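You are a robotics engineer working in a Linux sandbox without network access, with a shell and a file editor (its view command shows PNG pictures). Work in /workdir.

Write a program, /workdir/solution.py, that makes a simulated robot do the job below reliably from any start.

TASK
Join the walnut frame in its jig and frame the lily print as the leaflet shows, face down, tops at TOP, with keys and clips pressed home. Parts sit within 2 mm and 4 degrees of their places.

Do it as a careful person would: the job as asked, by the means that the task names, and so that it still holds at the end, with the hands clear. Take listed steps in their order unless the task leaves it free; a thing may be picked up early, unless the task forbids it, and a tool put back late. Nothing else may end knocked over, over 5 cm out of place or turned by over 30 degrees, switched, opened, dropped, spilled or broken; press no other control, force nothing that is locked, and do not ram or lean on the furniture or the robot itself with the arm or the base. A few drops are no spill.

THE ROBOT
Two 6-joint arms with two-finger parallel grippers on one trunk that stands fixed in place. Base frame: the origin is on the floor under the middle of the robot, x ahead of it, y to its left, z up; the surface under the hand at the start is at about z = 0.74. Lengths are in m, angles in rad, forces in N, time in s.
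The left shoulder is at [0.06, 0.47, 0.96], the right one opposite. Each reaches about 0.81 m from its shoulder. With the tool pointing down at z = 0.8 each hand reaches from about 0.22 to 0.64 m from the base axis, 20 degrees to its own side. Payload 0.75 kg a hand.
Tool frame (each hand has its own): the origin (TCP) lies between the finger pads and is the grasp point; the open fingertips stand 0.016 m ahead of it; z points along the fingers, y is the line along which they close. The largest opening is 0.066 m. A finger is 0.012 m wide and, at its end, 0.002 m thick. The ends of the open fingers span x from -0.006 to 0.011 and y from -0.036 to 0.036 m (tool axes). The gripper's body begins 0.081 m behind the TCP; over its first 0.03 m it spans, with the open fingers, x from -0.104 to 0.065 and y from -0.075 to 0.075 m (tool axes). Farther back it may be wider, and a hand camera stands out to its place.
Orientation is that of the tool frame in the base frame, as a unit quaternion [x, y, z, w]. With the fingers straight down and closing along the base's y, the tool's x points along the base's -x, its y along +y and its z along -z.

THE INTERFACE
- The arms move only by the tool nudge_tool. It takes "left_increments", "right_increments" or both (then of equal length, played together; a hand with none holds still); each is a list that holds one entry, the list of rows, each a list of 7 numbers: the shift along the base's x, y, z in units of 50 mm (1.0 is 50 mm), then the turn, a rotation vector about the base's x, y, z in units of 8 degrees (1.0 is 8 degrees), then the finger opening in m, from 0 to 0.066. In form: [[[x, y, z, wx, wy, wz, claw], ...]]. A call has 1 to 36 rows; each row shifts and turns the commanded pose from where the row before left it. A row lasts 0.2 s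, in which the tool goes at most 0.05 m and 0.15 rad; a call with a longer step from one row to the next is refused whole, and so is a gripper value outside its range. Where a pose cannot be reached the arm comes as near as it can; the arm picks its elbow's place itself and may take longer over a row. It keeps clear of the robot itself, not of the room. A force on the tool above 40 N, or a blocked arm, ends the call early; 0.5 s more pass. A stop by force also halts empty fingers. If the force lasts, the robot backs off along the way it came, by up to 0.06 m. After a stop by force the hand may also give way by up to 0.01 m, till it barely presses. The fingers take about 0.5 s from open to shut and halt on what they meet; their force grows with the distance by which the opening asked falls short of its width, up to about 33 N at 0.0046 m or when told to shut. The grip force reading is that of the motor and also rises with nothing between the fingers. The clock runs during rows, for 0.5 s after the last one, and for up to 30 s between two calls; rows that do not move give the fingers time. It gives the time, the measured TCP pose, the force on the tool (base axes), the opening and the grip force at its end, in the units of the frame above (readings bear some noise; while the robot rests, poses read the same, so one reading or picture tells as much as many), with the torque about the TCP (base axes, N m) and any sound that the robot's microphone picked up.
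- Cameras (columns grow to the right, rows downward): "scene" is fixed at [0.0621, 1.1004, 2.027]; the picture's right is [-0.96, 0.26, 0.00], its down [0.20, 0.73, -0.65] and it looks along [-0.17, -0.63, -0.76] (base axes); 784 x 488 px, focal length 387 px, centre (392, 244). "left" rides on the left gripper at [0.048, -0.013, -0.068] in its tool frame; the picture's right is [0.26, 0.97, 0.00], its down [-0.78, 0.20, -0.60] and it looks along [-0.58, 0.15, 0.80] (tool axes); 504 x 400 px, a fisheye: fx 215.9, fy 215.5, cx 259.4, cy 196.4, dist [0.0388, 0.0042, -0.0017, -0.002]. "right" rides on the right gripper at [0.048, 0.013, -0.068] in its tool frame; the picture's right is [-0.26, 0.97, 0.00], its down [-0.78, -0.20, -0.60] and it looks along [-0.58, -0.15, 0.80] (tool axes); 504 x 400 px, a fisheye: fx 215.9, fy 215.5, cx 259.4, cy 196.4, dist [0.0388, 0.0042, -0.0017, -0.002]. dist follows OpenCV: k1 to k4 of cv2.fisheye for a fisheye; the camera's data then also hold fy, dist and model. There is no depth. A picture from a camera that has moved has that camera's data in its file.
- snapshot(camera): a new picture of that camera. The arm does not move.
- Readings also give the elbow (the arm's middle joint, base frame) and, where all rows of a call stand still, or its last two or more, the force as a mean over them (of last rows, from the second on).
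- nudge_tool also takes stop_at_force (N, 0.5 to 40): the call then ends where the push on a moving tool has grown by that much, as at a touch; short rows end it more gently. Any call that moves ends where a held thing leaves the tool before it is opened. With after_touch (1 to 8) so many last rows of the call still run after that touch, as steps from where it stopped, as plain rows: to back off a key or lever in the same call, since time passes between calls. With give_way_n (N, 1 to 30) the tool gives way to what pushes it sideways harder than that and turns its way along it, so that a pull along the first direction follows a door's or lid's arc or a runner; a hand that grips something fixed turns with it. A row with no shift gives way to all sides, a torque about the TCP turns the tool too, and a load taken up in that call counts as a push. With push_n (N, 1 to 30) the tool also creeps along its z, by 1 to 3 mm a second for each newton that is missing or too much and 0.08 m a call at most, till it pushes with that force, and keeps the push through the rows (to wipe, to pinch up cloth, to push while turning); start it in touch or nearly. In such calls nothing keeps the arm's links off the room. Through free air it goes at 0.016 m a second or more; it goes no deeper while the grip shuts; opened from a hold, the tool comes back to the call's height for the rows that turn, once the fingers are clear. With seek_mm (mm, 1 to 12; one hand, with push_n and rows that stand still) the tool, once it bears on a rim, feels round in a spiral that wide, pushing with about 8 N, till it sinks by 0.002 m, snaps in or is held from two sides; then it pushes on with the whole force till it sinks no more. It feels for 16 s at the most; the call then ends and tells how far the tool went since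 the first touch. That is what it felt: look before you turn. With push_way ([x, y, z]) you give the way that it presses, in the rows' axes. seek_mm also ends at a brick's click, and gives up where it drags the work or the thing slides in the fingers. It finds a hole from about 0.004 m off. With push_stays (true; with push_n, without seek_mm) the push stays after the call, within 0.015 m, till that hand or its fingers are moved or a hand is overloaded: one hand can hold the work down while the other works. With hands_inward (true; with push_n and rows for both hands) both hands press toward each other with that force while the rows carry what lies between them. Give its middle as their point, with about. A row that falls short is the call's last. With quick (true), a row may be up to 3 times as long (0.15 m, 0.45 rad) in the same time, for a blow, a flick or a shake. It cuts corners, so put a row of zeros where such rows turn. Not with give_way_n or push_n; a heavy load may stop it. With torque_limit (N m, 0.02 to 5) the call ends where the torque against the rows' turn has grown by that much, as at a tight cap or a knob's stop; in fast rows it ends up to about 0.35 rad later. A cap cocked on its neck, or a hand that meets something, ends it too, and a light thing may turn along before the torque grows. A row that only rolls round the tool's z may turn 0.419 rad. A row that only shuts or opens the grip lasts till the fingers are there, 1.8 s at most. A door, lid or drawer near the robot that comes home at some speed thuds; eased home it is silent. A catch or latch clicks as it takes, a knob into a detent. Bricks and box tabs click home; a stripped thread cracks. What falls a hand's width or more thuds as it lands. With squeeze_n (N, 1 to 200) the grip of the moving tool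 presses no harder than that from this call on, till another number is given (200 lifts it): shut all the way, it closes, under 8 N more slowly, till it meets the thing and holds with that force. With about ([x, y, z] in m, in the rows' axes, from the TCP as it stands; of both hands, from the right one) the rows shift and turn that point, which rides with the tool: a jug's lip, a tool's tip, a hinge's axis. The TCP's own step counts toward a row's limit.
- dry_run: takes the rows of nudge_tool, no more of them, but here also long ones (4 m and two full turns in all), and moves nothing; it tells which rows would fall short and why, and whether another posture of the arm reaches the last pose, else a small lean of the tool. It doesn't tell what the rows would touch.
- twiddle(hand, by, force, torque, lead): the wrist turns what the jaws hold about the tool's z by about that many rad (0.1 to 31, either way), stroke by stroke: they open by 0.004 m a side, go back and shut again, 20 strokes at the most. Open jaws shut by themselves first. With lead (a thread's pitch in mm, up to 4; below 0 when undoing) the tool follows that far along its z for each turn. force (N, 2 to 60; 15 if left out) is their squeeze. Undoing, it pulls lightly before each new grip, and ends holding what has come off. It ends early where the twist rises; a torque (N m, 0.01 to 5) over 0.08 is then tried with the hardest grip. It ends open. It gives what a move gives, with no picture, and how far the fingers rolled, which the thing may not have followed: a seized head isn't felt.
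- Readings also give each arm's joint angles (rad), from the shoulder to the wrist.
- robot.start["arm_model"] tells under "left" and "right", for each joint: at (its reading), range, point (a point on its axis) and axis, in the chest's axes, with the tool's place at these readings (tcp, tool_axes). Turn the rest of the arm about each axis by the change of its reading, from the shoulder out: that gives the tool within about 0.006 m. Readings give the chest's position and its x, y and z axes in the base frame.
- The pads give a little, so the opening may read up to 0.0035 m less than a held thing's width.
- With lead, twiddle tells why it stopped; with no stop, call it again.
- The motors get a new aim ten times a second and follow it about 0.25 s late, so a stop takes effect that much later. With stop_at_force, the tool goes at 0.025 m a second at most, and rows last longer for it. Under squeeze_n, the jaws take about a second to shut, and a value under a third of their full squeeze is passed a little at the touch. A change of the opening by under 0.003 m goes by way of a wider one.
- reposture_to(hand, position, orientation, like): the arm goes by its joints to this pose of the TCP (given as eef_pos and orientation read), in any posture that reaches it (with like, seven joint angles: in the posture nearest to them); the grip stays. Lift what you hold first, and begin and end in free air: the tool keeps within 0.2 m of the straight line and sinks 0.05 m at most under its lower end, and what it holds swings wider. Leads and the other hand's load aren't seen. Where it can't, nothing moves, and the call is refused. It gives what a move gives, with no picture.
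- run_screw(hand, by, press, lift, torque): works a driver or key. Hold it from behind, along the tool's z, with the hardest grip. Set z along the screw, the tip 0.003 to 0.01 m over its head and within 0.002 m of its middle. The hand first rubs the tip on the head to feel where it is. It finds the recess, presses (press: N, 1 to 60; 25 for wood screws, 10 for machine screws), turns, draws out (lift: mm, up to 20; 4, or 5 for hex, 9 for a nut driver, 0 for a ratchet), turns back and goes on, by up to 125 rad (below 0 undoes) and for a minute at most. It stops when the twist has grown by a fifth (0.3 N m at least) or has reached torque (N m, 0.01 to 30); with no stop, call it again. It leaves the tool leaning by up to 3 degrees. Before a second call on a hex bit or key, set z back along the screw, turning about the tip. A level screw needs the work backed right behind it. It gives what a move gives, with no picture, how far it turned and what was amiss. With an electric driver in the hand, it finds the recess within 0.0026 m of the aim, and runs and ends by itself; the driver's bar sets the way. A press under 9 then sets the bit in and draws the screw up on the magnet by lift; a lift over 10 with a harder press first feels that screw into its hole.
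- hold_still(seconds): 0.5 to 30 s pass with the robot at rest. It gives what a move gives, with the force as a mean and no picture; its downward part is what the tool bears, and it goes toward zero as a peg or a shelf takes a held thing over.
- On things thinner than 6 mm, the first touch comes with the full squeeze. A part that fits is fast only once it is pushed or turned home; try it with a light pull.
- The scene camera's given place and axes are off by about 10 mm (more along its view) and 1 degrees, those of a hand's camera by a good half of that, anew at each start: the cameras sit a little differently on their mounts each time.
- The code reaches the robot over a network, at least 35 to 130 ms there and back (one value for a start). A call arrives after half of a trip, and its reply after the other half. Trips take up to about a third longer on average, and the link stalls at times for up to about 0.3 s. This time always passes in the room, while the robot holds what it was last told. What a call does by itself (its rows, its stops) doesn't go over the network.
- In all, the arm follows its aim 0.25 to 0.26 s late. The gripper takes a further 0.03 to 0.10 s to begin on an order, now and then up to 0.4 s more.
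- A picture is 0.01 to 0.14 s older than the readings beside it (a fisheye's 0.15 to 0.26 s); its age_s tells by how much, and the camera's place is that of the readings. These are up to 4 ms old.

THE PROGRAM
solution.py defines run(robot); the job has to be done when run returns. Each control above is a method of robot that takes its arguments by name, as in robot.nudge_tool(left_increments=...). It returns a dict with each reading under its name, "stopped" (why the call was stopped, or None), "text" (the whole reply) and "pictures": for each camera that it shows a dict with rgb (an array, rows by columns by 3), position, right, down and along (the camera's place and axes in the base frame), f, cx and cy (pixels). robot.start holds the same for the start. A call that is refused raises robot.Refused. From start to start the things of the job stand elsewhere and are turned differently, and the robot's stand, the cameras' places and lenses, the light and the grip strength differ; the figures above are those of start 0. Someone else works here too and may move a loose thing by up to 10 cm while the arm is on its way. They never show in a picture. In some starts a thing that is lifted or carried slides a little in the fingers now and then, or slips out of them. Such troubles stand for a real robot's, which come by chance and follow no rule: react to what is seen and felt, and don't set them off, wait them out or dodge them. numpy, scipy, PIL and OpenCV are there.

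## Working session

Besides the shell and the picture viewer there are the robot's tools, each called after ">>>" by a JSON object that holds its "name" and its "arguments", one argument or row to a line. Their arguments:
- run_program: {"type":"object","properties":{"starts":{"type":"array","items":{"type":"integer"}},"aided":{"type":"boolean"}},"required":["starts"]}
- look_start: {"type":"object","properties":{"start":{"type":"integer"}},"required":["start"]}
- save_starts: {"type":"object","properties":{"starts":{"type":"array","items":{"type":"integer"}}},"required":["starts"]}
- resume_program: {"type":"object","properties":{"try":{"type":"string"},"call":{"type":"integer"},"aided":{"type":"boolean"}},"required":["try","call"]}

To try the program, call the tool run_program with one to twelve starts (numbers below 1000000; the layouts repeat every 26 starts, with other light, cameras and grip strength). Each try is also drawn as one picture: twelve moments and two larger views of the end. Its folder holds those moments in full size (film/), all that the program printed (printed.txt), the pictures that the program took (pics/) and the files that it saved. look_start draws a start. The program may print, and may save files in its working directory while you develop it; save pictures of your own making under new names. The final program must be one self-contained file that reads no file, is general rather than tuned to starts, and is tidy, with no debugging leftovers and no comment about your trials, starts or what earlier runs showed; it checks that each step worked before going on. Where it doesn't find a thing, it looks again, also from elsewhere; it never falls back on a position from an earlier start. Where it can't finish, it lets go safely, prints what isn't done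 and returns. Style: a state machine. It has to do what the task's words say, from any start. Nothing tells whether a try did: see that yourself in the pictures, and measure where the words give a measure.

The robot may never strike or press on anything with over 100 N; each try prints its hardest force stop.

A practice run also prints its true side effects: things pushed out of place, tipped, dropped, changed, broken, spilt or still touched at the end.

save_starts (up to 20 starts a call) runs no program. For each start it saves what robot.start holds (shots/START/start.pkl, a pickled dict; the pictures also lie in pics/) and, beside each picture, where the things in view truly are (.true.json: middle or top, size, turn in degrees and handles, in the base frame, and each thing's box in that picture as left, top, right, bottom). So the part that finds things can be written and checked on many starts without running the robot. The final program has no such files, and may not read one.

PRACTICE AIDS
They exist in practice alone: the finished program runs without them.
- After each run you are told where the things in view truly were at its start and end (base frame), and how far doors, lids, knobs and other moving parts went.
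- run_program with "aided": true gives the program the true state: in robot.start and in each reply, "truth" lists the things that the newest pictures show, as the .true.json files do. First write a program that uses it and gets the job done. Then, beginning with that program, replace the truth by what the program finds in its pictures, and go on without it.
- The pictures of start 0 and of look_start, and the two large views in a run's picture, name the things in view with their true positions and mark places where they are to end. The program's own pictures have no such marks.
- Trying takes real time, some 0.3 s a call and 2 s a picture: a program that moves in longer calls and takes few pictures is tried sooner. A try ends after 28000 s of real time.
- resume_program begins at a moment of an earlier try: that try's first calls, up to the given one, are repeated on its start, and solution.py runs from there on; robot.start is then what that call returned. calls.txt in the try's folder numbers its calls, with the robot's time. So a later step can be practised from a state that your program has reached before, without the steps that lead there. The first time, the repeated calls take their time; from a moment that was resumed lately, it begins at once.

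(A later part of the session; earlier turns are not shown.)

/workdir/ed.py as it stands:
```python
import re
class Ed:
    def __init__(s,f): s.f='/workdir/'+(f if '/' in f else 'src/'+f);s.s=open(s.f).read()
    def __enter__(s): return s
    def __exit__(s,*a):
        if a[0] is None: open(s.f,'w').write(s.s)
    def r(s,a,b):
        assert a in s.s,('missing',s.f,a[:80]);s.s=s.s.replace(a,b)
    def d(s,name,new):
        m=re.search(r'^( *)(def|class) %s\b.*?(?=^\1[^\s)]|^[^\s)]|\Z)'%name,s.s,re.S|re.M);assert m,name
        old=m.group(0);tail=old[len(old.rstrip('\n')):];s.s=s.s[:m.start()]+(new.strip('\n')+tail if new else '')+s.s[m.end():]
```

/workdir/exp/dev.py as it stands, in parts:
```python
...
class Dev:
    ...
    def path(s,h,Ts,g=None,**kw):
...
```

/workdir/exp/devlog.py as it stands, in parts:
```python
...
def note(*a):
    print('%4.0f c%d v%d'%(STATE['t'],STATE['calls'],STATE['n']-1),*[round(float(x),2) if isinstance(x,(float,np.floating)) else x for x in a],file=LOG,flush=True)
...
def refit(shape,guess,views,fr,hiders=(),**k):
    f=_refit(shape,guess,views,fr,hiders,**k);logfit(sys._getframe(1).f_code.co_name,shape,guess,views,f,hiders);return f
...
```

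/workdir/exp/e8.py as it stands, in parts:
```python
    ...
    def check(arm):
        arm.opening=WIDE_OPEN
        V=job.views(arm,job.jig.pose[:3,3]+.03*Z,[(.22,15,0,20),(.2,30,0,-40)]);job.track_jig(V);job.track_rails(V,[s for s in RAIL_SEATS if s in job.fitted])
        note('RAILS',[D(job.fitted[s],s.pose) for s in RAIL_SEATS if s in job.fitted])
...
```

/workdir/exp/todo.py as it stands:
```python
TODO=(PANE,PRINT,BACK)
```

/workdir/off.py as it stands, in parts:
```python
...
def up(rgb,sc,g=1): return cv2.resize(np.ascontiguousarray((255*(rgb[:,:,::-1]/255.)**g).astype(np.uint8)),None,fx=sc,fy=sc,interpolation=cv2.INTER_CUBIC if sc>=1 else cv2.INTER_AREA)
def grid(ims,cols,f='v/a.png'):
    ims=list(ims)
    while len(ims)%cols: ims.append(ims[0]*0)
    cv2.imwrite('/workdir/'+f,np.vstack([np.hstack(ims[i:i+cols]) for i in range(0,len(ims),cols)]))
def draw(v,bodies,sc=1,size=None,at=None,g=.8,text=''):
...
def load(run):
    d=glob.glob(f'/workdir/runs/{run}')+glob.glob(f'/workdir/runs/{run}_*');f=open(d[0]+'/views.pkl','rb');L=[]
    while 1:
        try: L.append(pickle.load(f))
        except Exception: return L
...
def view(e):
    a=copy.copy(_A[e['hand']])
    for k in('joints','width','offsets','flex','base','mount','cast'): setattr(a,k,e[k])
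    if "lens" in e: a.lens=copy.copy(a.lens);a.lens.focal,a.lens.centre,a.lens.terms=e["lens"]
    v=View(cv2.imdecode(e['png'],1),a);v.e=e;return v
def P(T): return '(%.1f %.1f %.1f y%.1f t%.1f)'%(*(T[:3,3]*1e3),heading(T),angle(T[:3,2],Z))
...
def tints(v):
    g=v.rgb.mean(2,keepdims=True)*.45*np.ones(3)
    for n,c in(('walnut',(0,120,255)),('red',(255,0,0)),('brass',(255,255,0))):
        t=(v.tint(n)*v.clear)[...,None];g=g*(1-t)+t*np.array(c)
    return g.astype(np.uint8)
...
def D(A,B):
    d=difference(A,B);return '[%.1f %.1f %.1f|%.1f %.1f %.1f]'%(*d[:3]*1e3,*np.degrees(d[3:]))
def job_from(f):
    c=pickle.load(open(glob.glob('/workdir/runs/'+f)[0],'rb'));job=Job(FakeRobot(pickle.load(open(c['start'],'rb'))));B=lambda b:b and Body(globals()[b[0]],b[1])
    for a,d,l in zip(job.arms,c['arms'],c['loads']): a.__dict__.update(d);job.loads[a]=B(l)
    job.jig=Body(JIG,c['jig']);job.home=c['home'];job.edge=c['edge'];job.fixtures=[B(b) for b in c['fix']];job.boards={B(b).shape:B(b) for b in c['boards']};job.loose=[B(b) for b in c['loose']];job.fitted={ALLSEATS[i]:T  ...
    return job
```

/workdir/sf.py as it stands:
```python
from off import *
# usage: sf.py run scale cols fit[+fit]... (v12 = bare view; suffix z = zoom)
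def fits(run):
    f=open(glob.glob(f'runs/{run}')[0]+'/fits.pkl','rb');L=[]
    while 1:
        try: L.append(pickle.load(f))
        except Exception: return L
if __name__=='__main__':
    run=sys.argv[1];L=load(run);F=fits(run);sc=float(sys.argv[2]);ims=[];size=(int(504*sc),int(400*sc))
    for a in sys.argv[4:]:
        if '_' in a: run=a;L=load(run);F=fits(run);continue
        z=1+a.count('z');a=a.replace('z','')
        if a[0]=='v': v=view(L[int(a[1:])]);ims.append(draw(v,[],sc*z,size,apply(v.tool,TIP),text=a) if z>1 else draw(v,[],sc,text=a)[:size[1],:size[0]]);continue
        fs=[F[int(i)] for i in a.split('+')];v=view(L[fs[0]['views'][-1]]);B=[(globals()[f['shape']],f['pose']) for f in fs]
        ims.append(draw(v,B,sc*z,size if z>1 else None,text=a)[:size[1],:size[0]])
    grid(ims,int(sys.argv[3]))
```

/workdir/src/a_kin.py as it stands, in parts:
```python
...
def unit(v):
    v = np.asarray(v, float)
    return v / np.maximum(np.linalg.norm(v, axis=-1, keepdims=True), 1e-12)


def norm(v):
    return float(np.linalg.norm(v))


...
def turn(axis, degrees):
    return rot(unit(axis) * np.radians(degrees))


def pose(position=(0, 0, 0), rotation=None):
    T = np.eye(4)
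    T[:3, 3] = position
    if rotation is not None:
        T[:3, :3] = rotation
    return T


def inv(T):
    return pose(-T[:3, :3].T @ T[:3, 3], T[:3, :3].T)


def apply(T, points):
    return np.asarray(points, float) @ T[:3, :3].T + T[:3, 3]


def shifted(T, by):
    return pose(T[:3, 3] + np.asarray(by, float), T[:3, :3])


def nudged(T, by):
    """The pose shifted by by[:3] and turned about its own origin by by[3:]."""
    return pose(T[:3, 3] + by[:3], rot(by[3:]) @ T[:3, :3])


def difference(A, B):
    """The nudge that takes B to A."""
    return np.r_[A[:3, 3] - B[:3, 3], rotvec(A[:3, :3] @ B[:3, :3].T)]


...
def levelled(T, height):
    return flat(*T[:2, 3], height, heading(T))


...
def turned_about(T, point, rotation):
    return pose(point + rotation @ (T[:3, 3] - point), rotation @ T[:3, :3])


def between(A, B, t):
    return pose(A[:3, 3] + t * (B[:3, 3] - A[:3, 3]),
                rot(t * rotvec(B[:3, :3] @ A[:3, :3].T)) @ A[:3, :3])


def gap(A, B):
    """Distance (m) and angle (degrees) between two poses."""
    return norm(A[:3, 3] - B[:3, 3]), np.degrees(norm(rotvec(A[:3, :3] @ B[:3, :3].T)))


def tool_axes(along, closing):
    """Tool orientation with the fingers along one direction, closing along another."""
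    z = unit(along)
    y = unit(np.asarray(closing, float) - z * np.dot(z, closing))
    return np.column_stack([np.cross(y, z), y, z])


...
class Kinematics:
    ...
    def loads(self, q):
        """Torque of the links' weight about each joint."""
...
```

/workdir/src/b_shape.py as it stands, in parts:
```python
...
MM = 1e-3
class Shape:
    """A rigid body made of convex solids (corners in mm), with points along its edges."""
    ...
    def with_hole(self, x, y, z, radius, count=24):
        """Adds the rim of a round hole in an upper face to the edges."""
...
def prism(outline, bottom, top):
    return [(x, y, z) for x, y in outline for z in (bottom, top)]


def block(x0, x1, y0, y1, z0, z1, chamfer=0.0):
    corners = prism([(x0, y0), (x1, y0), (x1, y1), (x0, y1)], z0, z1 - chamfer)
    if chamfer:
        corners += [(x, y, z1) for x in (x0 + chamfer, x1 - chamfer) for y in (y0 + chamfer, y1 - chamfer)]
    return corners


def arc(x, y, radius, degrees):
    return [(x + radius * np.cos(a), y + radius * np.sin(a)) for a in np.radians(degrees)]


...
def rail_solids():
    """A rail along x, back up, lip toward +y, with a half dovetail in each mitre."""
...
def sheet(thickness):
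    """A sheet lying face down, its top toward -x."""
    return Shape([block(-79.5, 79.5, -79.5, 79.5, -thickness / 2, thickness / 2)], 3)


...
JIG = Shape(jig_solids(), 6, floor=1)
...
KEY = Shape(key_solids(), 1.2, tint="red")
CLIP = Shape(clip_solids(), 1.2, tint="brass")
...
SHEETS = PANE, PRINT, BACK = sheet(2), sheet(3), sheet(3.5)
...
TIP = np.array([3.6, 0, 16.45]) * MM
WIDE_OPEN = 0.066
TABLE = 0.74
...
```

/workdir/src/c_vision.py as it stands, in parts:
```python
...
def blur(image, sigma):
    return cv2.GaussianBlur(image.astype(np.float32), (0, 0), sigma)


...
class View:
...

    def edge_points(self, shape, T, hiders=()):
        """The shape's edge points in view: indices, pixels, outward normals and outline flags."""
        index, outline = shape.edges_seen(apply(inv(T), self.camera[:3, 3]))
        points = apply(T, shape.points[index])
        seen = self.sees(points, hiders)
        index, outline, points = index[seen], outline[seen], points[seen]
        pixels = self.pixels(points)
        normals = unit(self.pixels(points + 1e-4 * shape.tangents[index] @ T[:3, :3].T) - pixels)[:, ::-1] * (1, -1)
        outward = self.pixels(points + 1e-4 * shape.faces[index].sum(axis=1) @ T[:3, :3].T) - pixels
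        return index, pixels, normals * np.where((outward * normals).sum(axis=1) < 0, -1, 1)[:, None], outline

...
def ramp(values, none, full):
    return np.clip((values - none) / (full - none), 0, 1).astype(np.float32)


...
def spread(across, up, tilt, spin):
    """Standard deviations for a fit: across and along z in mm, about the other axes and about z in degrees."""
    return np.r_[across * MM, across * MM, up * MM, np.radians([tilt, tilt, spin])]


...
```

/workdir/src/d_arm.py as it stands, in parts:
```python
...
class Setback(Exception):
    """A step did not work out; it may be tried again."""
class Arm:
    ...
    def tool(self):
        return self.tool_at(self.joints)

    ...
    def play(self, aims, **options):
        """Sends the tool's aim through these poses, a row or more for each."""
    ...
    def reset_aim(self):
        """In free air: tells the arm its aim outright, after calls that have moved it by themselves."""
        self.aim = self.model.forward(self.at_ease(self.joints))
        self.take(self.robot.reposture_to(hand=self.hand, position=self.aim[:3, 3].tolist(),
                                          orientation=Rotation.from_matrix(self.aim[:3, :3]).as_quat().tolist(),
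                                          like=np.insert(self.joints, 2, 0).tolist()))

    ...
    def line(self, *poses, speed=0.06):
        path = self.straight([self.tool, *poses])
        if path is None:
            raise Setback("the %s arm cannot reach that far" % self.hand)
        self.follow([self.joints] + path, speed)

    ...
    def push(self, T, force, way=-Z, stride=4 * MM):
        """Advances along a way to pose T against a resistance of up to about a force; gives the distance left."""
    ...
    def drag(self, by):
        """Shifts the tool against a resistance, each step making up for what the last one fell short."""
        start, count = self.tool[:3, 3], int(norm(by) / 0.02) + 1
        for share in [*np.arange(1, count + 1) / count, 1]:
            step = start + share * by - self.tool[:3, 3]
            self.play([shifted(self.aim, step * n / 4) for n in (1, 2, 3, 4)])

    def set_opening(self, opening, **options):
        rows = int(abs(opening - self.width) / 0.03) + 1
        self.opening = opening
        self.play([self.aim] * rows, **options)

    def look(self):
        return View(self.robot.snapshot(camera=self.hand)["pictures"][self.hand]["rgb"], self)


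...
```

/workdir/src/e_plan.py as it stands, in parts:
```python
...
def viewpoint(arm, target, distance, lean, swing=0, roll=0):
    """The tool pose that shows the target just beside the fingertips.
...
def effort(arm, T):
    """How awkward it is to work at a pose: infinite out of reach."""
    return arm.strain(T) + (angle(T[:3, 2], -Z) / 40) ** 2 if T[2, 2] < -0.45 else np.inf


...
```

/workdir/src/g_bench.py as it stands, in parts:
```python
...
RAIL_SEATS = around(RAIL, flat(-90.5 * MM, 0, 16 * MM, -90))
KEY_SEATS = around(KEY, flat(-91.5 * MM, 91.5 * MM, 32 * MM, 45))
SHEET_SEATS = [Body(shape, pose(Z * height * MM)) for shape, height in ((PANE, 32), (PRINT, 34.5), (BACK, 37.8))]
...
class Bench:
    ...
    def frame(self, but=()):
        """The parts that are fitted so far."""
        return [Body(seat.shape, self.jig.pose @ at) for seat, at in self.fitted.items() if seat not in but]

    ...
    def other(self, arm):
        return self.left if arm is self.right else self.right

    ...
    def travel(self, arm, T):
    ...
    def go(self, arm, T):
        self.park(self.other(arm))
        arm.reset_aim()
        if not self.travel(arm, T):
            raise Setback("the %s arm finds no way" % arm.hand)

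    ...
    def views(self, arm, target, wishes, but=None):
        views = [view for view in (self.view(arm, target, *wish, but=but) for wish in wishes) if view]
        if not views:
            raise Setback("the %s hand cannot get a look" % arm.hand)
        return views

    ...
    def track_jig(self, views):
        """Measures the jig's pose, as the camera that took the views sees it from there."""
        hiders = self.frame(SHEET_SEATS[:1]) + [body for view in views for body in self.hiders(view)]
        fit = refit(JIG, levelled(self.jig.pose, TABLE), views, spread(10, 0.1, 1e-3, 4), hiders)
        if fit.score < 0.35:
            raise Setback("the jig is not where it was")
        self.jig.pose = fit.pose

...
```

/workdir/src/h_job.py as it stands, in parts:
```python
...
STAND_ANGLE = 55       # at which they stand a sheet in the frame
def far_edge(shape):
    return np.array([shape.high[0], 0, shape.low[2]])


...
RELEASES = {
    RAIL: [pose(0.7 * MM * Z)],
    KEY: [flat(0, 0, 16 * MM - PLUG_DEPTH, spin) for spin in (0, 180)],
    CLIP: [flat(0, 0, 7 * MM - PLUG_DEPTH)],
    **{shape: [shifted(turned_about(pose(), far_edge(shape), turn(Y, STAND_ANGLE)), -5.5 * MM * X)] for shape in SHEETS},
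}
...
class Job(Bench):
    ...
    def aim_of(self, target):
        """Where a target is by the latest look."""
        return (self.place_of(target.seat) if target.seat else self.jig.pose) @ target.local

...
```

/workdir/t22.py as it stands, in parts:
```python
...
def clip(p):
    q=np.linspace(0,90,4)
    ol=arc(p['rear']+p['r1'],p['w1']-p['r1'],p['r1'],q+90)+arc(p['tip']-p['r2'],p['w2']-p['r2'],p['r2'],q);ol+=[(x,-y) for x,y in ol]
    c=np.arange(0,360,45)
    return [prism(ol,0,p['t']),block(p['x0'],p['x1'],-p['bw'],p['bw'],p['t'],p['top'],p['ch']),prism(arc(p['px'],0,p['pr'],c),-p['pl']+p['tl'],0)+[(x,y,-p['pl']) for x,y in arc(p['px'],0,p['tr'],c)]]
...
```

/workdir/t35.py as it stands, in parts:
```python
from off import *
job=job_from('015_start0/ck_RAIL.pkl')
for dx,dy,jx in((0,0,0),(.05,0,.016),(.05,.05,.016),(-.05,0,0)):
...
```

```bash
cd /workdir && cat runs/023_start0/log.txt
```

```text
 360 c244 v-1 RESUMED 359.6 359.6
 368 c247 v0   f0 track_board BOARD 0.62 204 [1.7 -0.2 -0.6|-0.0 -0.1 0.0]
 368 c247 v0 PLAN PANE (500.6 247.9 829.9 y-13.2 t89.9) left cost 1.77 w 2/34 lean 10>36 seat 8 0.1s
 370 c250 v1   f1 track_board BOARD 0.57 184 [-0.7 -0.6 -0.5|-0.0 -0.1 0.1]
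 376 c254 v1   grip 1.5
 390 c261 v3   f2 track_load PANE 0.75 88 [3.0 4.1 -7.6|0.9 3.3 1.2]
 390 c261 v3   f3 track_jig JIG 0.59 97 [-0.4 -0.6 0.0|0.0 -0.0 -0.0]
 417 c279 v12   f4 track_jig JIG 0.69 312 [0.6 1.4 0.0|-0.0 0.0 0.0]
 417 c279 v12   f5 track_rails RAIL 0.32 386 [0.5 -3.5 0.0|-0.0 -0.0 -0.1]
 417 c279 v12   f6 track_rails RAIL 0.59 508 [-0.3 0.8 -0.0|0.0 0.0 -0.1]
 417 c279 v12   f7 track_rails RAIL 0.77 639 [-0.8 0.4 0.0|0.0 -0.0 -0.3]
 417 c279 v12   f8 track_rails RAIL 0.41 486 [0.3 0.5 -0.0|0.0 0.0 0.2]
 417 c279 v12 RAILS ['[0.6 -3.4 0.0|-0.0 -0.0 -0.1]', '[-0.3 0.8 -0.0|0.0 0.0 -0.1]', '[-0.8 0.3 0.0|0.0 -0.0 -0.3]', '[0.3 0.5 -0.0|0.0 0.0 0.2]']
 418 c280 v12 CHECKPOINT PANE 280
 421 c282 v13   f9 track_board BOARD 0.63 206 [0.7 0.8 -0.8|-0.0 -0.1 0.0]
 421 c282 v13 PLAN PRINT (563.5 248.5 829.8 y-14.0 t89.9) left cost 1.72 w 3/35 lean 10>36 seat 9 0.1s
 425 c285 v14   f10 track_board BOARD 0.38 209 [-1.9 -1.0 -0.5|0.0 -0.2 -0.1]
 433 c291 v14   grip 1.9
 447 c298 v16   f11 track_load PRINT 0.82 78 [-2.7 -4.0 -0.6|0.9 1.9 0.8]
 447 c298 v16   f12 track_jig JIG 0.56 54 [0.7 -0.3 0.0|-0.0 -0.0 -0.9]
 474 c316 v25   f13 track_jig JIG 0.66 182 [-1.8 0.2 -0.0|0.0 0.0 0.8]
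 474 c316 v25   f14 track_rails RAIL 0.61 247 [-0.1 -0.5 -0.0|0.0 -0.0 0.2]
 474 c316 v25   f15 track_rails RAIL 0.51 348 [-1.0 0.0 0.0|-0.0 0.0 -0.6]
 474 c316 v25   f16 track_rails RAIL 0.51 510 [-0.7 0.2 0.0|0.0 0.0 -0.2]
 474 c316 v25   f17 track_rails RAIL 0.47 353 [0.8 0.9 -0.0|0.0 0.0 0.3]
 474 c316 v25 RAILS ['[-0.1 -0.5 -0.0|0.0 -0.0 0.2]', '[-1.0 -0.0 0.0|-0.0 0.0 -0.6]', '[-0.7 0.2 0.0|0.0 0.0 -0.2]', '[0.7 0.9 -0.0|0.0 0.0 0.3]']
 475 c317 v25 CHECKPOINT PRINT 317
 479 c319 v26   f18 track_board BOARD 0.61 282 [2.0 0.5 -0.1|0.0 -0.1 0.0]
 479 c319 v26 PLAN BACK (628.2 248.1 830.6 y5.5 t89.9) left cost 3.28 w 4/36 lean 20>40 seat 10 0.1s
 483 c322 v27   f19 track_board BOARD 0.6 187 [-1.5 -0.8 -0.2|0.0 -0.1 -0.1]
 493 c331 v27   settle 7 [-0.4 -0.1 -1.6]
 494 c332 v27   grip 2.9
 510 c339 v29   f20 track_load BACK 0.75 85 [3.7 -6.6 -2.9|-3.7 -1.0 -3.2]
 510 c339 v29   f21 track_jig JIG 0.57 12 [0.3 3.9 -0.0|0.0 -0.0 -0.5]
 536 c357 v38   f22 track_jig JIG 0.6 246 [0.2 -3.8 0.0|0.0 0.0 0.6]
 536 c357 v38   f23 track_rails RAIL 0.48 182 [-0.4 -0.7 -0.0|0.0 -0.0 -0.0]
 536 c357 v38   f24 track_rails RAIL 0.3 339 [-0.8 1.1 -0.0|0.0 0.0 -0.3]
 536 c357 v38   f25 track_rails RAIL 0.19 508 [0.9 -0.8 0.0|-0.0 -0.0 0.5]
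 536 c357 v38   f26 track_rails RAIL 0.65 237 [0.4 0.8 -0.0|0.0 0.0 0.3]
 536 c357 v38 RAILS ['[-0.4 -0.7 -0.0|0.0 -0.0 -0.0]', '[-0.8 1.1 -0.0|0.0 0.0 -0.3]', '[1.0 -0.8 0.0|-0.0 -0.0 0.5]', '[0.4 0.8 -0.0|0.0 0.0 0.3]']
 537 c358 v38 CHECKPOINT BACK 358
```

```bash
cd /workdir && python3 sf.py 023_start0 1 3 v2 2+3 v4 v6 v7 v8 v9 v10 v12; cat > tr.py <<'EOF'
from off import *
# usage: tr.py run word from to
L=load(sys.argv[1]);last=None
for i in range(int(sys.argv[3]),min(int(sys.argv[4])+1,len(L))):
    s=[(x['name'].split()[-1],*[round(c*1e3) for c in x['centre']],int(x['yaw']),x['tilt'],round(x['foot_top_z'][0]*1e3)) for x in L[i]['truth'] or [] if any(w in x['name'] for w in sys.argv[2].split(',')) and (len(sys.argv)<6 or abs(x['centre'][1]+.05)<.15)]
    if s!=last: print(i,L[i]['hand'][0],*[' '.join(map(str,x))+';' for x in s])
    last=s
EOF
python3 tr.py 023_start0 pane,jig 1 12; python3 tr.py 023_start0 print 14 24;python3 tr.py 023_start0 back 27 37
```

```text
1 l pane 497 249 831 -90 91 751;
2 r pane 498 250 871 -90 90 791;
3 l pane 452 -69 867 -92 55 799; jig 424 -67 755 -92 0 740;
5 r pane 448 -69 865 -93 52 796; jig 424 -67 755 -92 0 740;
6 r pane 448 -69 851 -93 52 782; jig 424 -67 755 -92 0 740;
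7 r pane 451 -74 848 -93 52 784; jig 424 -67 755 -92 0 740;
8 r pane 446 -72 834 -93 45 772; jig 424 -67 755 -92 0 740;
9 r pane 425 -74 790 -93 10 772; jig 424 -67 755 -92 0 740;
10 r pane 404 -70 796 -92 17 764; jig 424 -67 755 -92 0 740;
11 l pane 403 -72 782 -93 0 781; jig 424 -67 755 -92 0 740;
14 l print 560 249 831 -90 90 751;
15 r print 560 251 871 -90 90 791;
16 l print 454 -68 865 -92 55 799;
18 r print 458 -61 860 -93 53 789;
19 r print 458 -62 850 -94 52 781;
20 r print 461 -66 845 -94 52 781;
21 r print 453 -66 838 -94 44 781;
22 r print 435 -70 789 -92 5 781;
23 r print 433 -69 785 -92 0 783;
27 l back 627 249 831 -90 90 751;
28 r back 630 250 870 -89 86 790;
29 l back 459 -67 869 -91 51 804;
31 r back 454 -53 867 -88 53 800;
32 r back 455 -53 851 -88 53 784;
33 r back 460 -59 852 -88 51 784;
34 r back 454 -57 842 -87 44 784;
35 r back 449 -58 789 -87 0 785;
36 r back 449 -58 789 -87 1 784;
```

View /workdir/v/a.png

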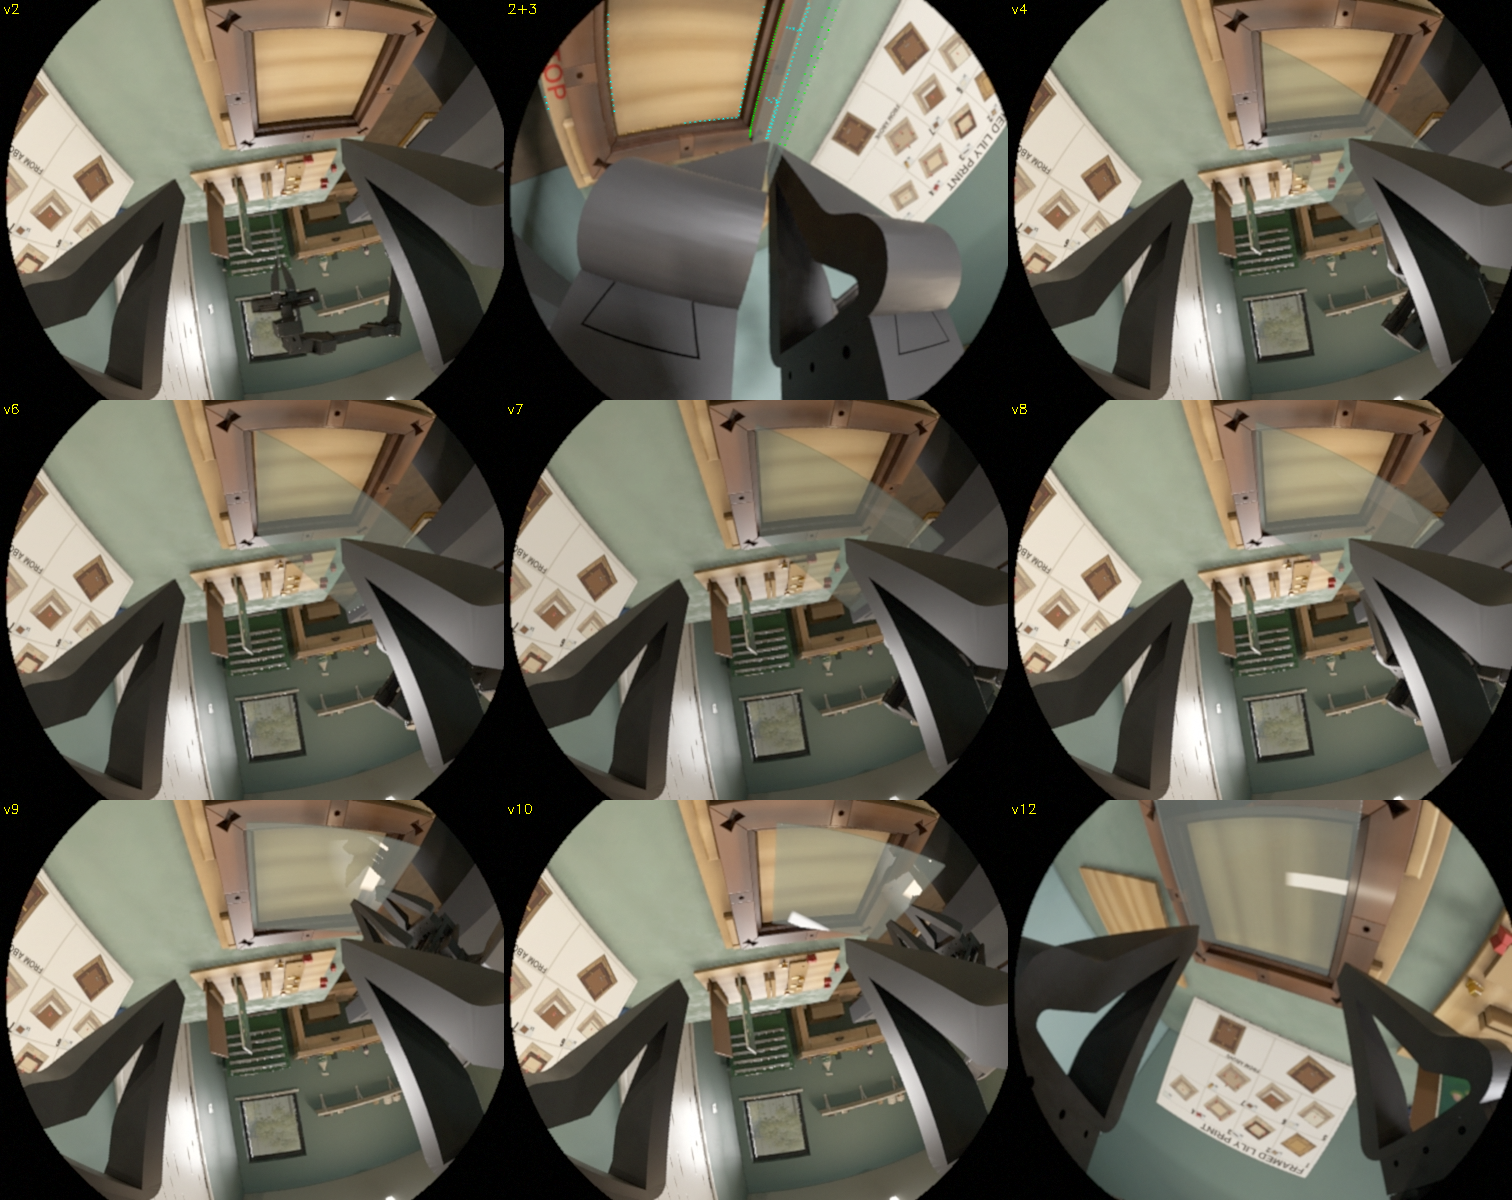

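```bash
cd /workdir && cat > t38.py <<'EOF'
from off import *
L=load('023_start0');ims=[]
for a,b in((2,4),(15,17),(28,30)):
    A,B=view(L[a]),view(L[b])
    d=B.logs-A.logs;d-=np.median(d[B.clear>0],axis=0);print(np.median((B.logs-A.logs)[B.clear>0],axis=0))
    d=blur(d,.7)
    ims+=[up(B.rgb,1,.8),up(np.clip(128+400*d,0,255),1),up(np.clip(np.repeat((np.linalg.norm(d-d.mean(2,keepdims=True),axis=2)*2000)[...,None],3,2),0,255),1)]
grid(ims,3)
EOF
python3 t38.py
```

```text
[-0.03 -0.03 -0.03]
[-0.01 -0.01 -0.01]
[-0.04 -0.04 -0.04]
```

View /workdir/v/a.png

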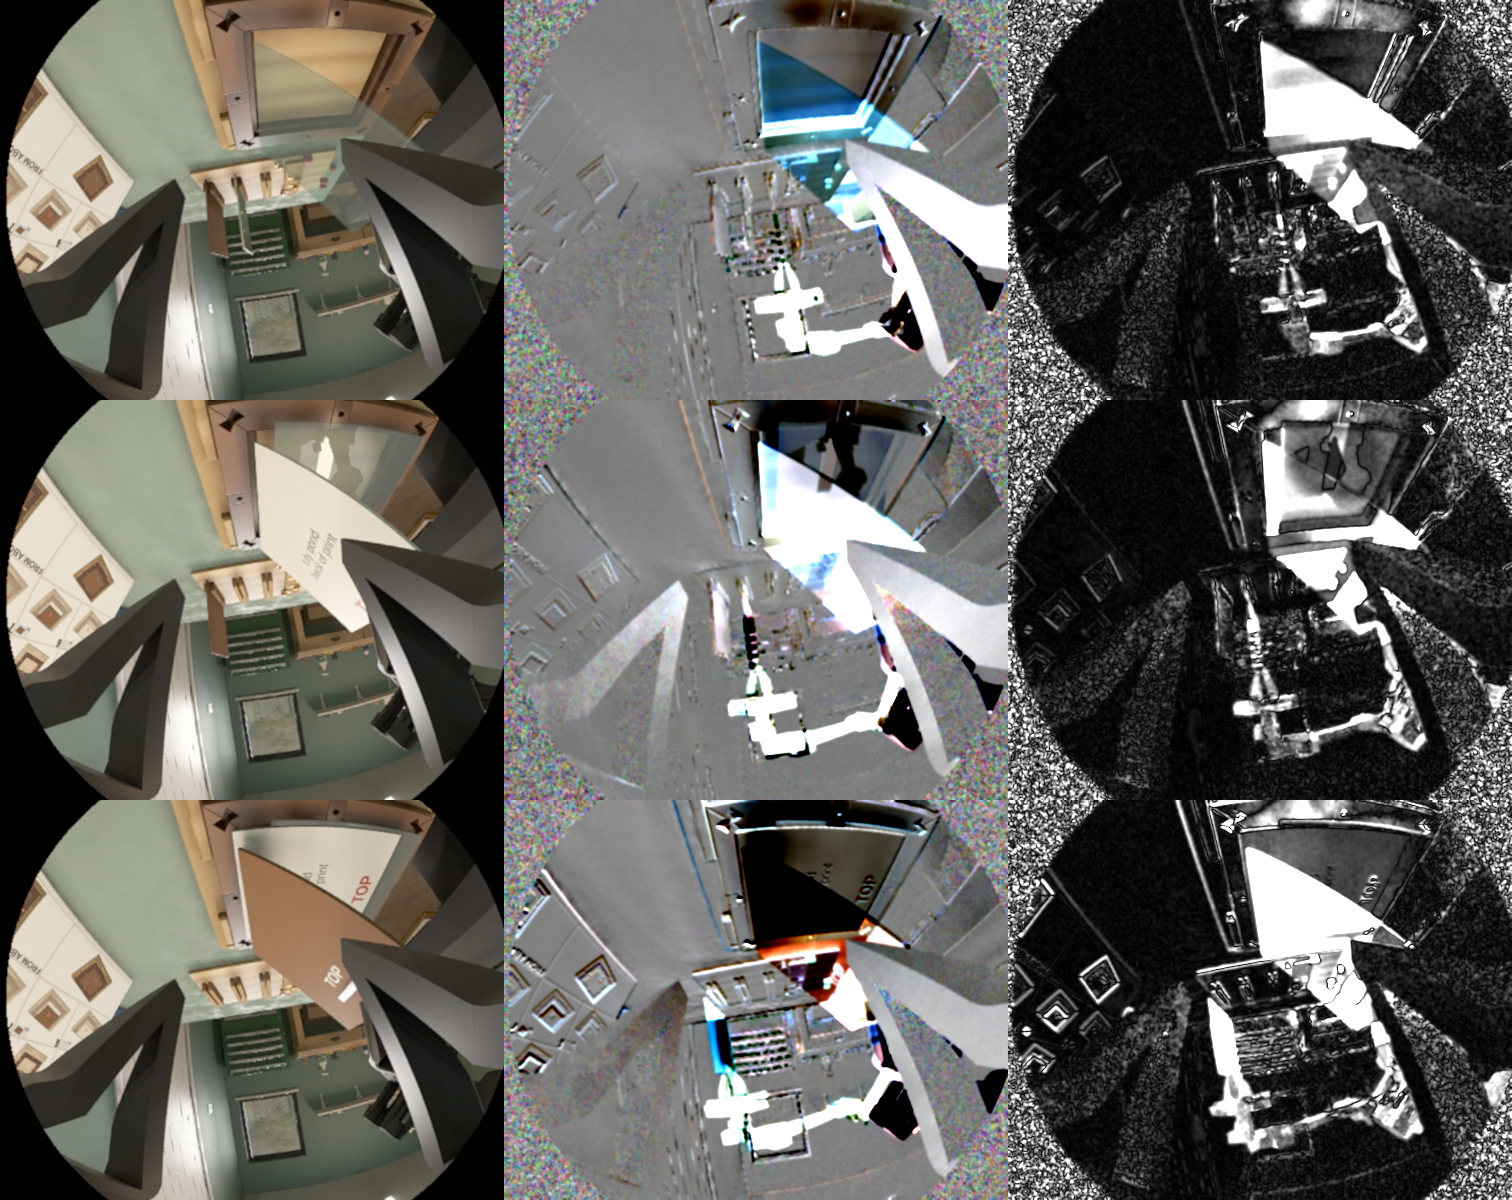

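```bash
cd /workdir && cat > /tmp/p.py <<'EOF'
import sys;sys.path.insert(0,'/workdir')
from ed import *
with Ed('c_vision.py') as e:
    e.r('''    def edge_points(self, shape, T, hiders=()):''','''    def compare(self, earlier):
        """Gives the tint "new" to what was not in an earlier picture from the same place."""
        change = blur(self.logs - earlier.logs, 0.7)
        change -= np.median(change[self.clear > 0], axis=0)
        light = change.mean(axis=2)
        new = ramp(np.linalg.norm(change - light[..., None], axis=2) + 0.1 * np.abs(light), 0.06, 0.16)
        self.tints["new"] = cv2.morphologyEx(new, cv2.MORPH_OPEN, np.ones((4, 4), np.uint8)[:3, :3])

    def edge_points(self, shape, T, hiders=()):''')
    e.r("np.ones((4, 4), np.uint8)[:3, :3]","np.ones((5, 5), np.uint8)")
with Ed('b_shape.py') as e:
    e.r("thickness / 2)], 3)",'thickness / 2)], 3, tint="new")')
EOF
python3 /tmp/p.py; cat > t38.py <<'EOF'
from off import *
L=load('023_start0');ims=[];job=job_from('015_start0/ck_RAIL.pkl');rng=np.random.default_rng(0)
for S,a,b in((PANE,2,4),(PRINT,15,17),(BACK,28,30)):
    A,B=view(L[a]),view(L[b]);job.loads[B.arm]=None
    job.track_jig([B]);B.compare(A)
    G=shifted(job.jig.pose@SHEET_SEATS[SHEETS.index(S)].pose@RELEASES[S][0],.025*Z)
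    for k in range(6):
        g=nudged(G,np.r_[G[:3,:3]@rng.normal(0,(.002,.004,.002)),rng.normal(0,.03,3)]);t=time.time()
        f=refit(S,g,[B],spread(10,4,3,8),axes=G,good=.65);print(round(f.score,2),f.count,P(inv(job.jig.pose)@f.pose),D(f.pose,G),round(time.time()-t,2))
    ims+=[draw(B,[(S,f.pose),job.jig]),up(np.repeat(B.tints['new'][...,None]*255,3,2),1)]
grid(ims[::2]+ims[1::2],3)
EOF
python3 t38.py
```

```text
0.71 215 (28.0 -0.6 125.6 y2.3 t54.6) [-1.2 -0.6 3.9|1.6 -0.5 0.0] 0.01
0.63 229 (29.3 7.5 112.1 y6.0 t57.0) [0.3 7.5 -9.6|4.3 1.8 -0.4] 0.17
0.71 215 (28.0 -0.6 125.6 y2.3 t54.5) [-1.2 -0.6 3.9|1.6 -0.5 -0.0] 0.01
0.7 215 (28.0 -0.6 125.6 y2.3 t54.6) [-1.2 -0.6 3.9|1.6 -0.5 0.0] 0.01
0.71 215 (28.0 -0.6 125.5 y2.3 t54.6) [-1.2 -0.5 3.8|1.6 -0.5 0.0] 0.11
0.7 215 (28.0 -0.6 125.6 y2.3 t54.6) [-1.2 -0.6 3.9|1.6 -0.5 0.0] 0.01
0.84 214 (29.6 6.7 124.6 y1.4 t54.8) [0.2 6.7 0.7|0.7 -0.2 0.3] 0.01
0.85 214 (29.7 6.7 124.6 y1.4 t54.8) [0.2 6.7 0.6|0.8 -0.2 0.3] 0.01
0.85 214 (29.6 6.7 124.6 y1.4 t54.8) [0.2 6.7 0.6|0.8 -0.2 0.3] 0.01
0.85 214 (29.6 6.7 124.7 y1.3 t54.8) [0.2 6.7 0.7|0.8 -0.2 0.3] 0.01
0.85 214 (29.6 6.7 124.6 y1.4 t54.8) [0.2 6.7 0.7|0.8 -0.2 0.3] 0.01
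0.85 214 (29.6 6.7 124.6 y1.4 t54.8) [0.2 6.7 0.6|0.8 -0.2 0.3] 0.01
0.82 214 (34.5 5.5 124.5 y1.1 t51.7) [4.8 5.3 -2.6|-0.2 -3.3 1.3] 0.01
0.82 214 (34.5 5.5 124.5 y1.2 t51.7) [4.8 5.3 -2.7|-0.1 -3.3 1.3] 0.01
0.82 214 (34.5 5.5 124.5 y1.2 t51.7) [4.9 5.3 -2.7|-0.1 -3.3 1.3] 0.01
0.82 214 (34.5 5.5 124.5 y1.2 t51.7) [4.8 5.3 -2.7|-0.1 -3.3 1.3] 0.01
0.82 214 (34.5 5.5 124.5 y1.1 t51.7) [4.8 5.3 -2.7|-0.2 -3.3 1.3] 0.02
0.82 214 (34.5 5.5 124.5 y1.1 t51.7) [4.8 5.3 -2.6|-0.2 -3.3 1.2] 0.02
```

View /workdir/v/a.png

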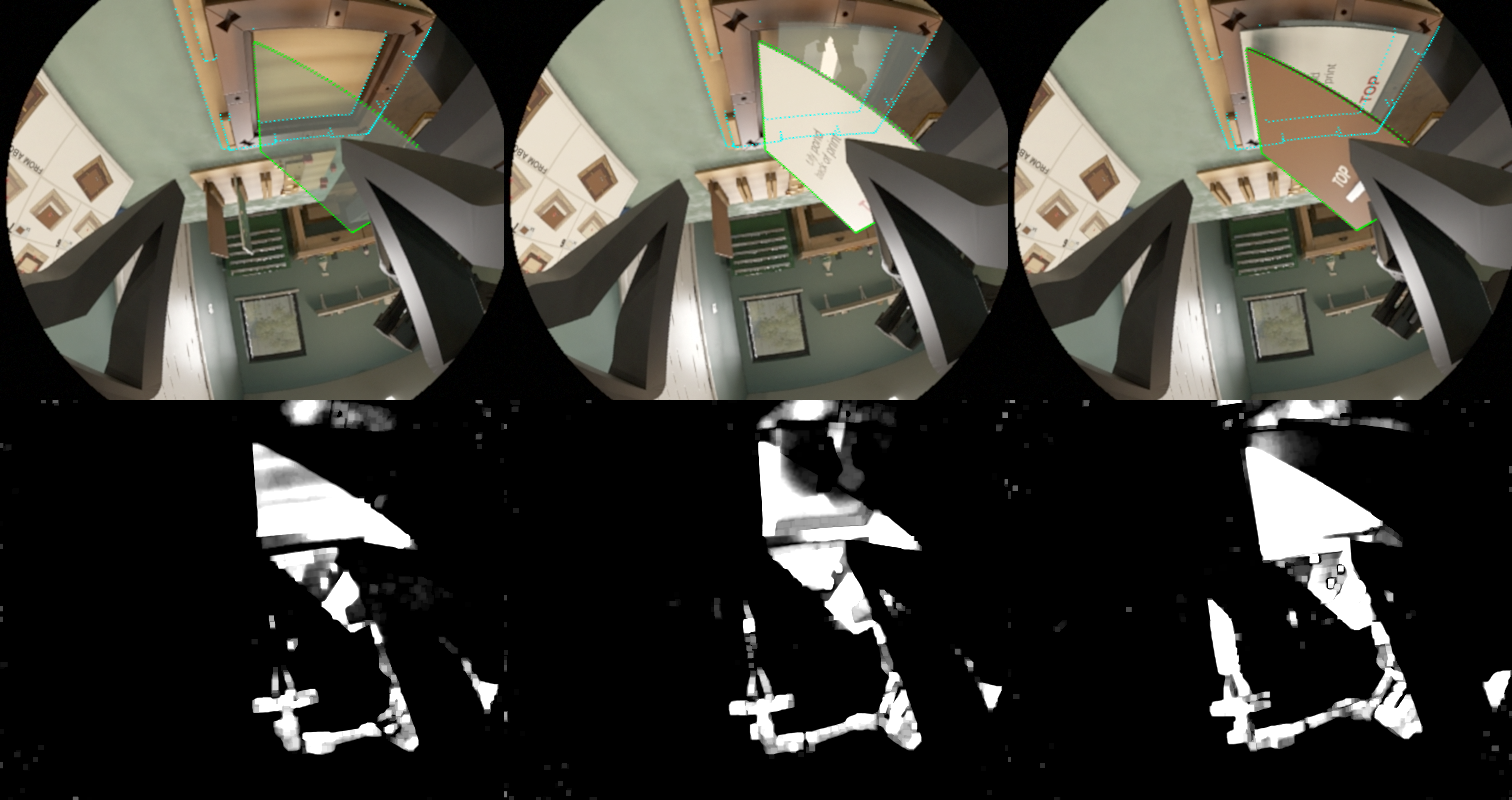

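```bash
cd /workdir && cat > /tmp/p.py <<'EOF'
import sys;sys.path.insert(0,'/workdir')
from ed import *
with Ed('b_shape.py') as e:
    e.d('with_hole','''
    def with_rims(self, outlines, height):
        """Adds the rims of holes in an upper face to the edges; their outlines run anticlockwise."""
        for outline in map(np.array, outlines):
            corners = np.c_[outline, np.full(len(outline), height)] * MM
            for a, b in zip(corners, np.roll(corners, -1, axis=0)):
                count = int(norm(b - a) / (1.5 * MM)) + 1
                self.points = np.vstack([self.points, np.linspace(a, b, 2 * count + 1)[1::2]])
                self.tangents = np.vstack([self.tangents, [unit(b - a)] * count])
                self.faces = np.vstack([self.faces, [[Z, np.cross(Z, unit(b - a))]] * count])
                self.blunt = np.r_[self.blunt, np.zeros(count, bool)]
        return self
''')
    e.r('''def jig_solids():''','''def fourfold(figures):
    """The figures, each repeated at the four quarter turns about z."""
    return [figure @ turn(Z, degrees)[:figure.shape[1], :figure.shape[1]]
            for figure in map(np.array, figures) for degrees in (0, 90, 180, 270)]


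def jig_solids():''')
    e.d('jig_solids','''
def jig_solids():
    """Base, middle platform and the four corner fences; TOP is on the -x side."""
    return [block(-135, 135, -135, 135, 0, 16, 1), block(-70.5, 70.5, -70.5, 70.5, 16, 23.3, 0.5),
            *fourfold([block(109, 121, -121, -46.5, 16, 30, 2.6), block(109, 121, 46.5, 121, 16, 30, 2.6)])]


def frame_solids():
    """The four rails as they lie in the jig."""
    return fourfold([prism([(outer, outer), (outer, -outer), (inner, inner), (inner, -inner)], 16, top)
                     for outer, inner, top in ((107.5, 80.5, 40), (80.5, 73.5, 31))])
''')
    e.r('''RAIL = Shape(rail_solids(), 2, floor=1, tint="walnut").with_hole(0, -3.5, 24, 2.65)''','''HOLE = np.array(arc(0, 0, 2.65, range(0, 360, 15)))
BOW_TIE = np.array([(0, -3.1), (9.2, -6.2), (9.2, 6.2), (0, 3.1), (-9.2, 6.2), (-9.2, -6.2)])
RAIL = Shape(rail_solids(), 2, floor=1, tint="walnut").with_rims([HOLE - (0, 3.5)], 24)
FRAME = Shape(frame_solids(), 4, floor=17, tint="walnut").with_rims(
    fourfold([HOLE + (94, 0), BOW_TIE @ turn(Z, 45)[:2, :2] + 91.5]), 40)''')
    e.r('''SOCKETS = {KEY: Shape([[(0, 3.1, 8), (0, -3.1, 8), (s * 9.2, 6.2, 8), (s * 9.2, -6.2, 8), (0, 0, 7)] for s in (1, -1)],
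                      1, floor=7.999, tint="dark"),
           CLIP: Shape([[(x, y, 0) for x, y in arc(0, 0, 2.65, range(0, 360, 15))] + [(0, 0, -1)]],
                       0.6, floor=-0.001, tint="dark")}''','''SOCKETS = {KEY: Shape([[(x, y, 8) for x, y in BOW_TIE if x * side >= 0] + [(0, 0, 7)] for side in (1, -1)],
                      1, floor=7.999, tint="dark"),
           CLIP: Shape([[(x, y, 0) for x, y in HOLE] + [(0, 0, -1)]], 0.6, floor=-0.001, tint="dark")}''')
with Ed('c_vision.py') as e:
    e.r("+ 0.1 * np.abs(light), 0.06, 0.16)","+ 0.3 * np.maximum(light, -0.3 * light), 0.06, 0.16)")
with Ed('g_bench.py') as e:
    e.d('track_jig','''
    def track_jig(self, views):
        """Measures the jig's pose as it is seen from these views; once the rails are in, by the frame."""
        hiders = [body for view in views for body in self.hiders(view)]
        if RAIL_SEATS[-1] in self.fitted:
            shape, hiders = FRAME, hiders + [self.jig, *self.frame(RAIL_SEATS + KEY_SEATS + SHEET_SEATS[:1])]
        else:
            shape, hiders = JIG, hiders + self.frame()
        fit = refit(shape, levelled(self.jig.pose, TABLE), views, spread(10, 0.1, 1e-3, 4), hiders)
        if fit.score < 0.35:
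            raise Setback("the jig is not where it was")
        self.jig.pose = fit.pose
''')
    e.d('place_of','''
    def watch_sheet(self, arm, empty):
        """Measures how a sheet sits in the fingers, by what it has changed in the other hand's picture."""
        view, load = empty.arm.look(), self.loads[arm]
        view.compare(empty)
        guess = arm.tool @ load.pose
        slides = [difference(shifted(turned_about(guess, arm.tool[:3, 3], turn(guess[:3, 2], degrees)), down * guess[:3, 0]), guess)
                  for down in (0, 0.008) for degrees in (4, -4, 0, 8, -8, 13, -13)]
        fit = refit(load.shape, guess, [view], spread(10, 4, 3, 8), good=0.66, nudges=slides, axes=guess)
        if fit.score < 0.45:
            raise Setback("a sheet is not in the fingers as it should be")
        load.pose = inv(arm.tool) @ fit.pose

    def place_of(self, seat):
        return self.jig.pose @ self.sockets.get(seat, seat.pose)
''')
with Ed('h_job.py') as e:
    e.d('lay_sheet','''
    def stand_sheet(self, arm, target):
        """Stands a sheet on its far edge in the frame: one corner first, which then slides up to its rail."""
        load, watcher = self.loads[arm], self.other(arm)
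        watcher.opening = WIDE_OPEN
        self.views(watcher, apply(self.jig.pose, (0.04, -0.02, 0.04)), [(0.27, 30, 55, -20)])
        watcher.play([watcher.aim])
        empty = watcher.look()
        self.track_jig([empty])
        seat = self.place_of(target.seat)
        ahead, aside = seat[:3, 0], seat[:3, 1] * arm.side
        corner = apply(seat, far_edge(load.shape)) + load.shape.high[1] * aside
        standing = shifted(self.aim_of(target), -MM * Z)
        canted = shifted(turned_about(standing, corner, turn(np.cross(Z, aside), 4)), Z * (TABLE + 0.036 - corner[2]))

        def holding(T, by):
            return shifted(T, by * MM) @ inv(load.pose)

        arm.reset_aim()
        if not self.travel(arm, holding(canted, 35 * Z)):
            raise Setback("the %s arm finds no way" % arm.hand)
        self.watch_sheet(arm, empty)
        arm.line(holding(canted, 13 * Z - 4 * aside), speed=0.03)
        self.watch_sheet(arm, empty)
        arm.line(holding(canted, -4 * aside), speed=0.03)
        watcher.look()
        arm.line(holding(canted, 4 * aside), holding(standing, 4 * aside), speed=0.02)
        watcher.look()
        arm.line(holding(standing, 5 * ahead), speed=0.02)
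        watcher.look()

    def lay_sheet(self, arm, target):
        """Lets a standing sheet down on the lower finger, and slips that out from under it."""
        self.stand_sheet(arm, target)
        shape, seat, T = self.loads[arm].shape, self.place_of(target.seat), arm.tool
        arm.set_opening(0.05)
        self.loads[arm] = None
        fingertip = TIP - np.sign(T[2, 1]) * 0.025 * Y
        steep = pose(rotation=tool_axes(seat[:3, :3] @ (0.28, -0.36 * arm.side, -0.9), T[:3, 1]))
        stops = []
        for share in np.linspace(0, 1, 7):
            R = between(T, steep, share)[:3, :3]
            leaning = turned_about(pose(), far_edge(shape), turn(Y, 10 + (STAND_ANGLE - 22) * (1 - share)))
            stops.append(pose(apply(seat @ leaning, far_edge(shape) * (-1, 1, 1)) - R @ (fingertip - 0.015 * Z), R))
        low = shifted(stops[-1], Z * (TABLE + 0.046 - apply(stops[-1], fingertip)[2]))
        arm.line(*stops[:-1], low, speed=0.05)
        self.other(arm).look()
        for n in (4, 8, 12, 20):
            arm.line(shifted(low, -n * MM * seat[:3, 0]), speed=0.02)
            self.other(arm).look()
        arm.line(shifted(arm.tool, 0.04 * Z))
        self.fitted[target.seat] = target.seat.pose
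        self.bed_sheet(target.seat)

    def touch(self, arm, point, force):
        """Presses the shut fingertips on what lies at about a point; gives the height at which they meet it."""
        def stance(lean):
            R = viewpoint(arm, point, 0, lean, 0, 90)[:3, :3]
            return pose(point - R @ TIP + Z * 1.8 * MM * np.sin(np.radians(lean)), R)

        T = min(map(stance, range(0, 50, 5)), key=lambda T: effort(arm, shifted(T, 0.02 * Z)))
        above = shifted(T, 0.016 * Z)
        if arm.opening or gap(arm.tool, above)[0] > 0.2:
            arm.opening = 0
            self.go(arm, shifted(above, 0.015 * Z))
        arm.line(shifted(arm.tool, Z * max(above[2, 3] - arm.tool[2, 3], 0)), above, speed=0.1)
        arm.push(shifted(T, -0.012 * Z), force, stride=5 * MM)
        note('TOUCH', D(arm.tool, T))
        return arm.tool[2, 3] - T[2, 3]

    def bed_sheet(self, seat):
        """Feels whether a sheet lies flat in the frame, and slides it toward its low side till it does."""
        arm, corners = self.right, np.array([(-1, 1, 0), (1, -1, 0), (1, 1, 0), (-1, -1, 0)])
        for attempt in range(8):
            T = self.place_of(seat)
            heights = []
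            for corner in corners:
                heights.append(self.touch(arm, apply(T, 0.055 * corner + Z * seat.shape.high[2]), 2))
                if len(heights) == 2 and max(heights) < 2 * MM:
                    return arm.line(shifted(arm.tool, 0.03 * Z))
            slope = np.array(heights) @ corners
            downhill = unit(-slope if norm(slope) > 2.5 * MM else corners[(attempt + 1) % 4])
            self.touch(arm, apply(T, 0.035 * downhill + Z * seat.shape.high[2]), 2.5)
            arm.drag(T[:3, :3] @ downhill * 0.008)
            arm.look()
            arm.line(shifted(arm.tool, 0.03 * Z))
        raise Setback("a sheet does not sink into the frame")
''')
with Ed('exp/e8.py') as e:
    e.r("check(job.left if S in SHEETS else job.right);","check(job.right);")
EOF
python3 /tmp/p.py; ./mk.sh exp/e8.py exp/todo.py
```

```text
(no output)
```

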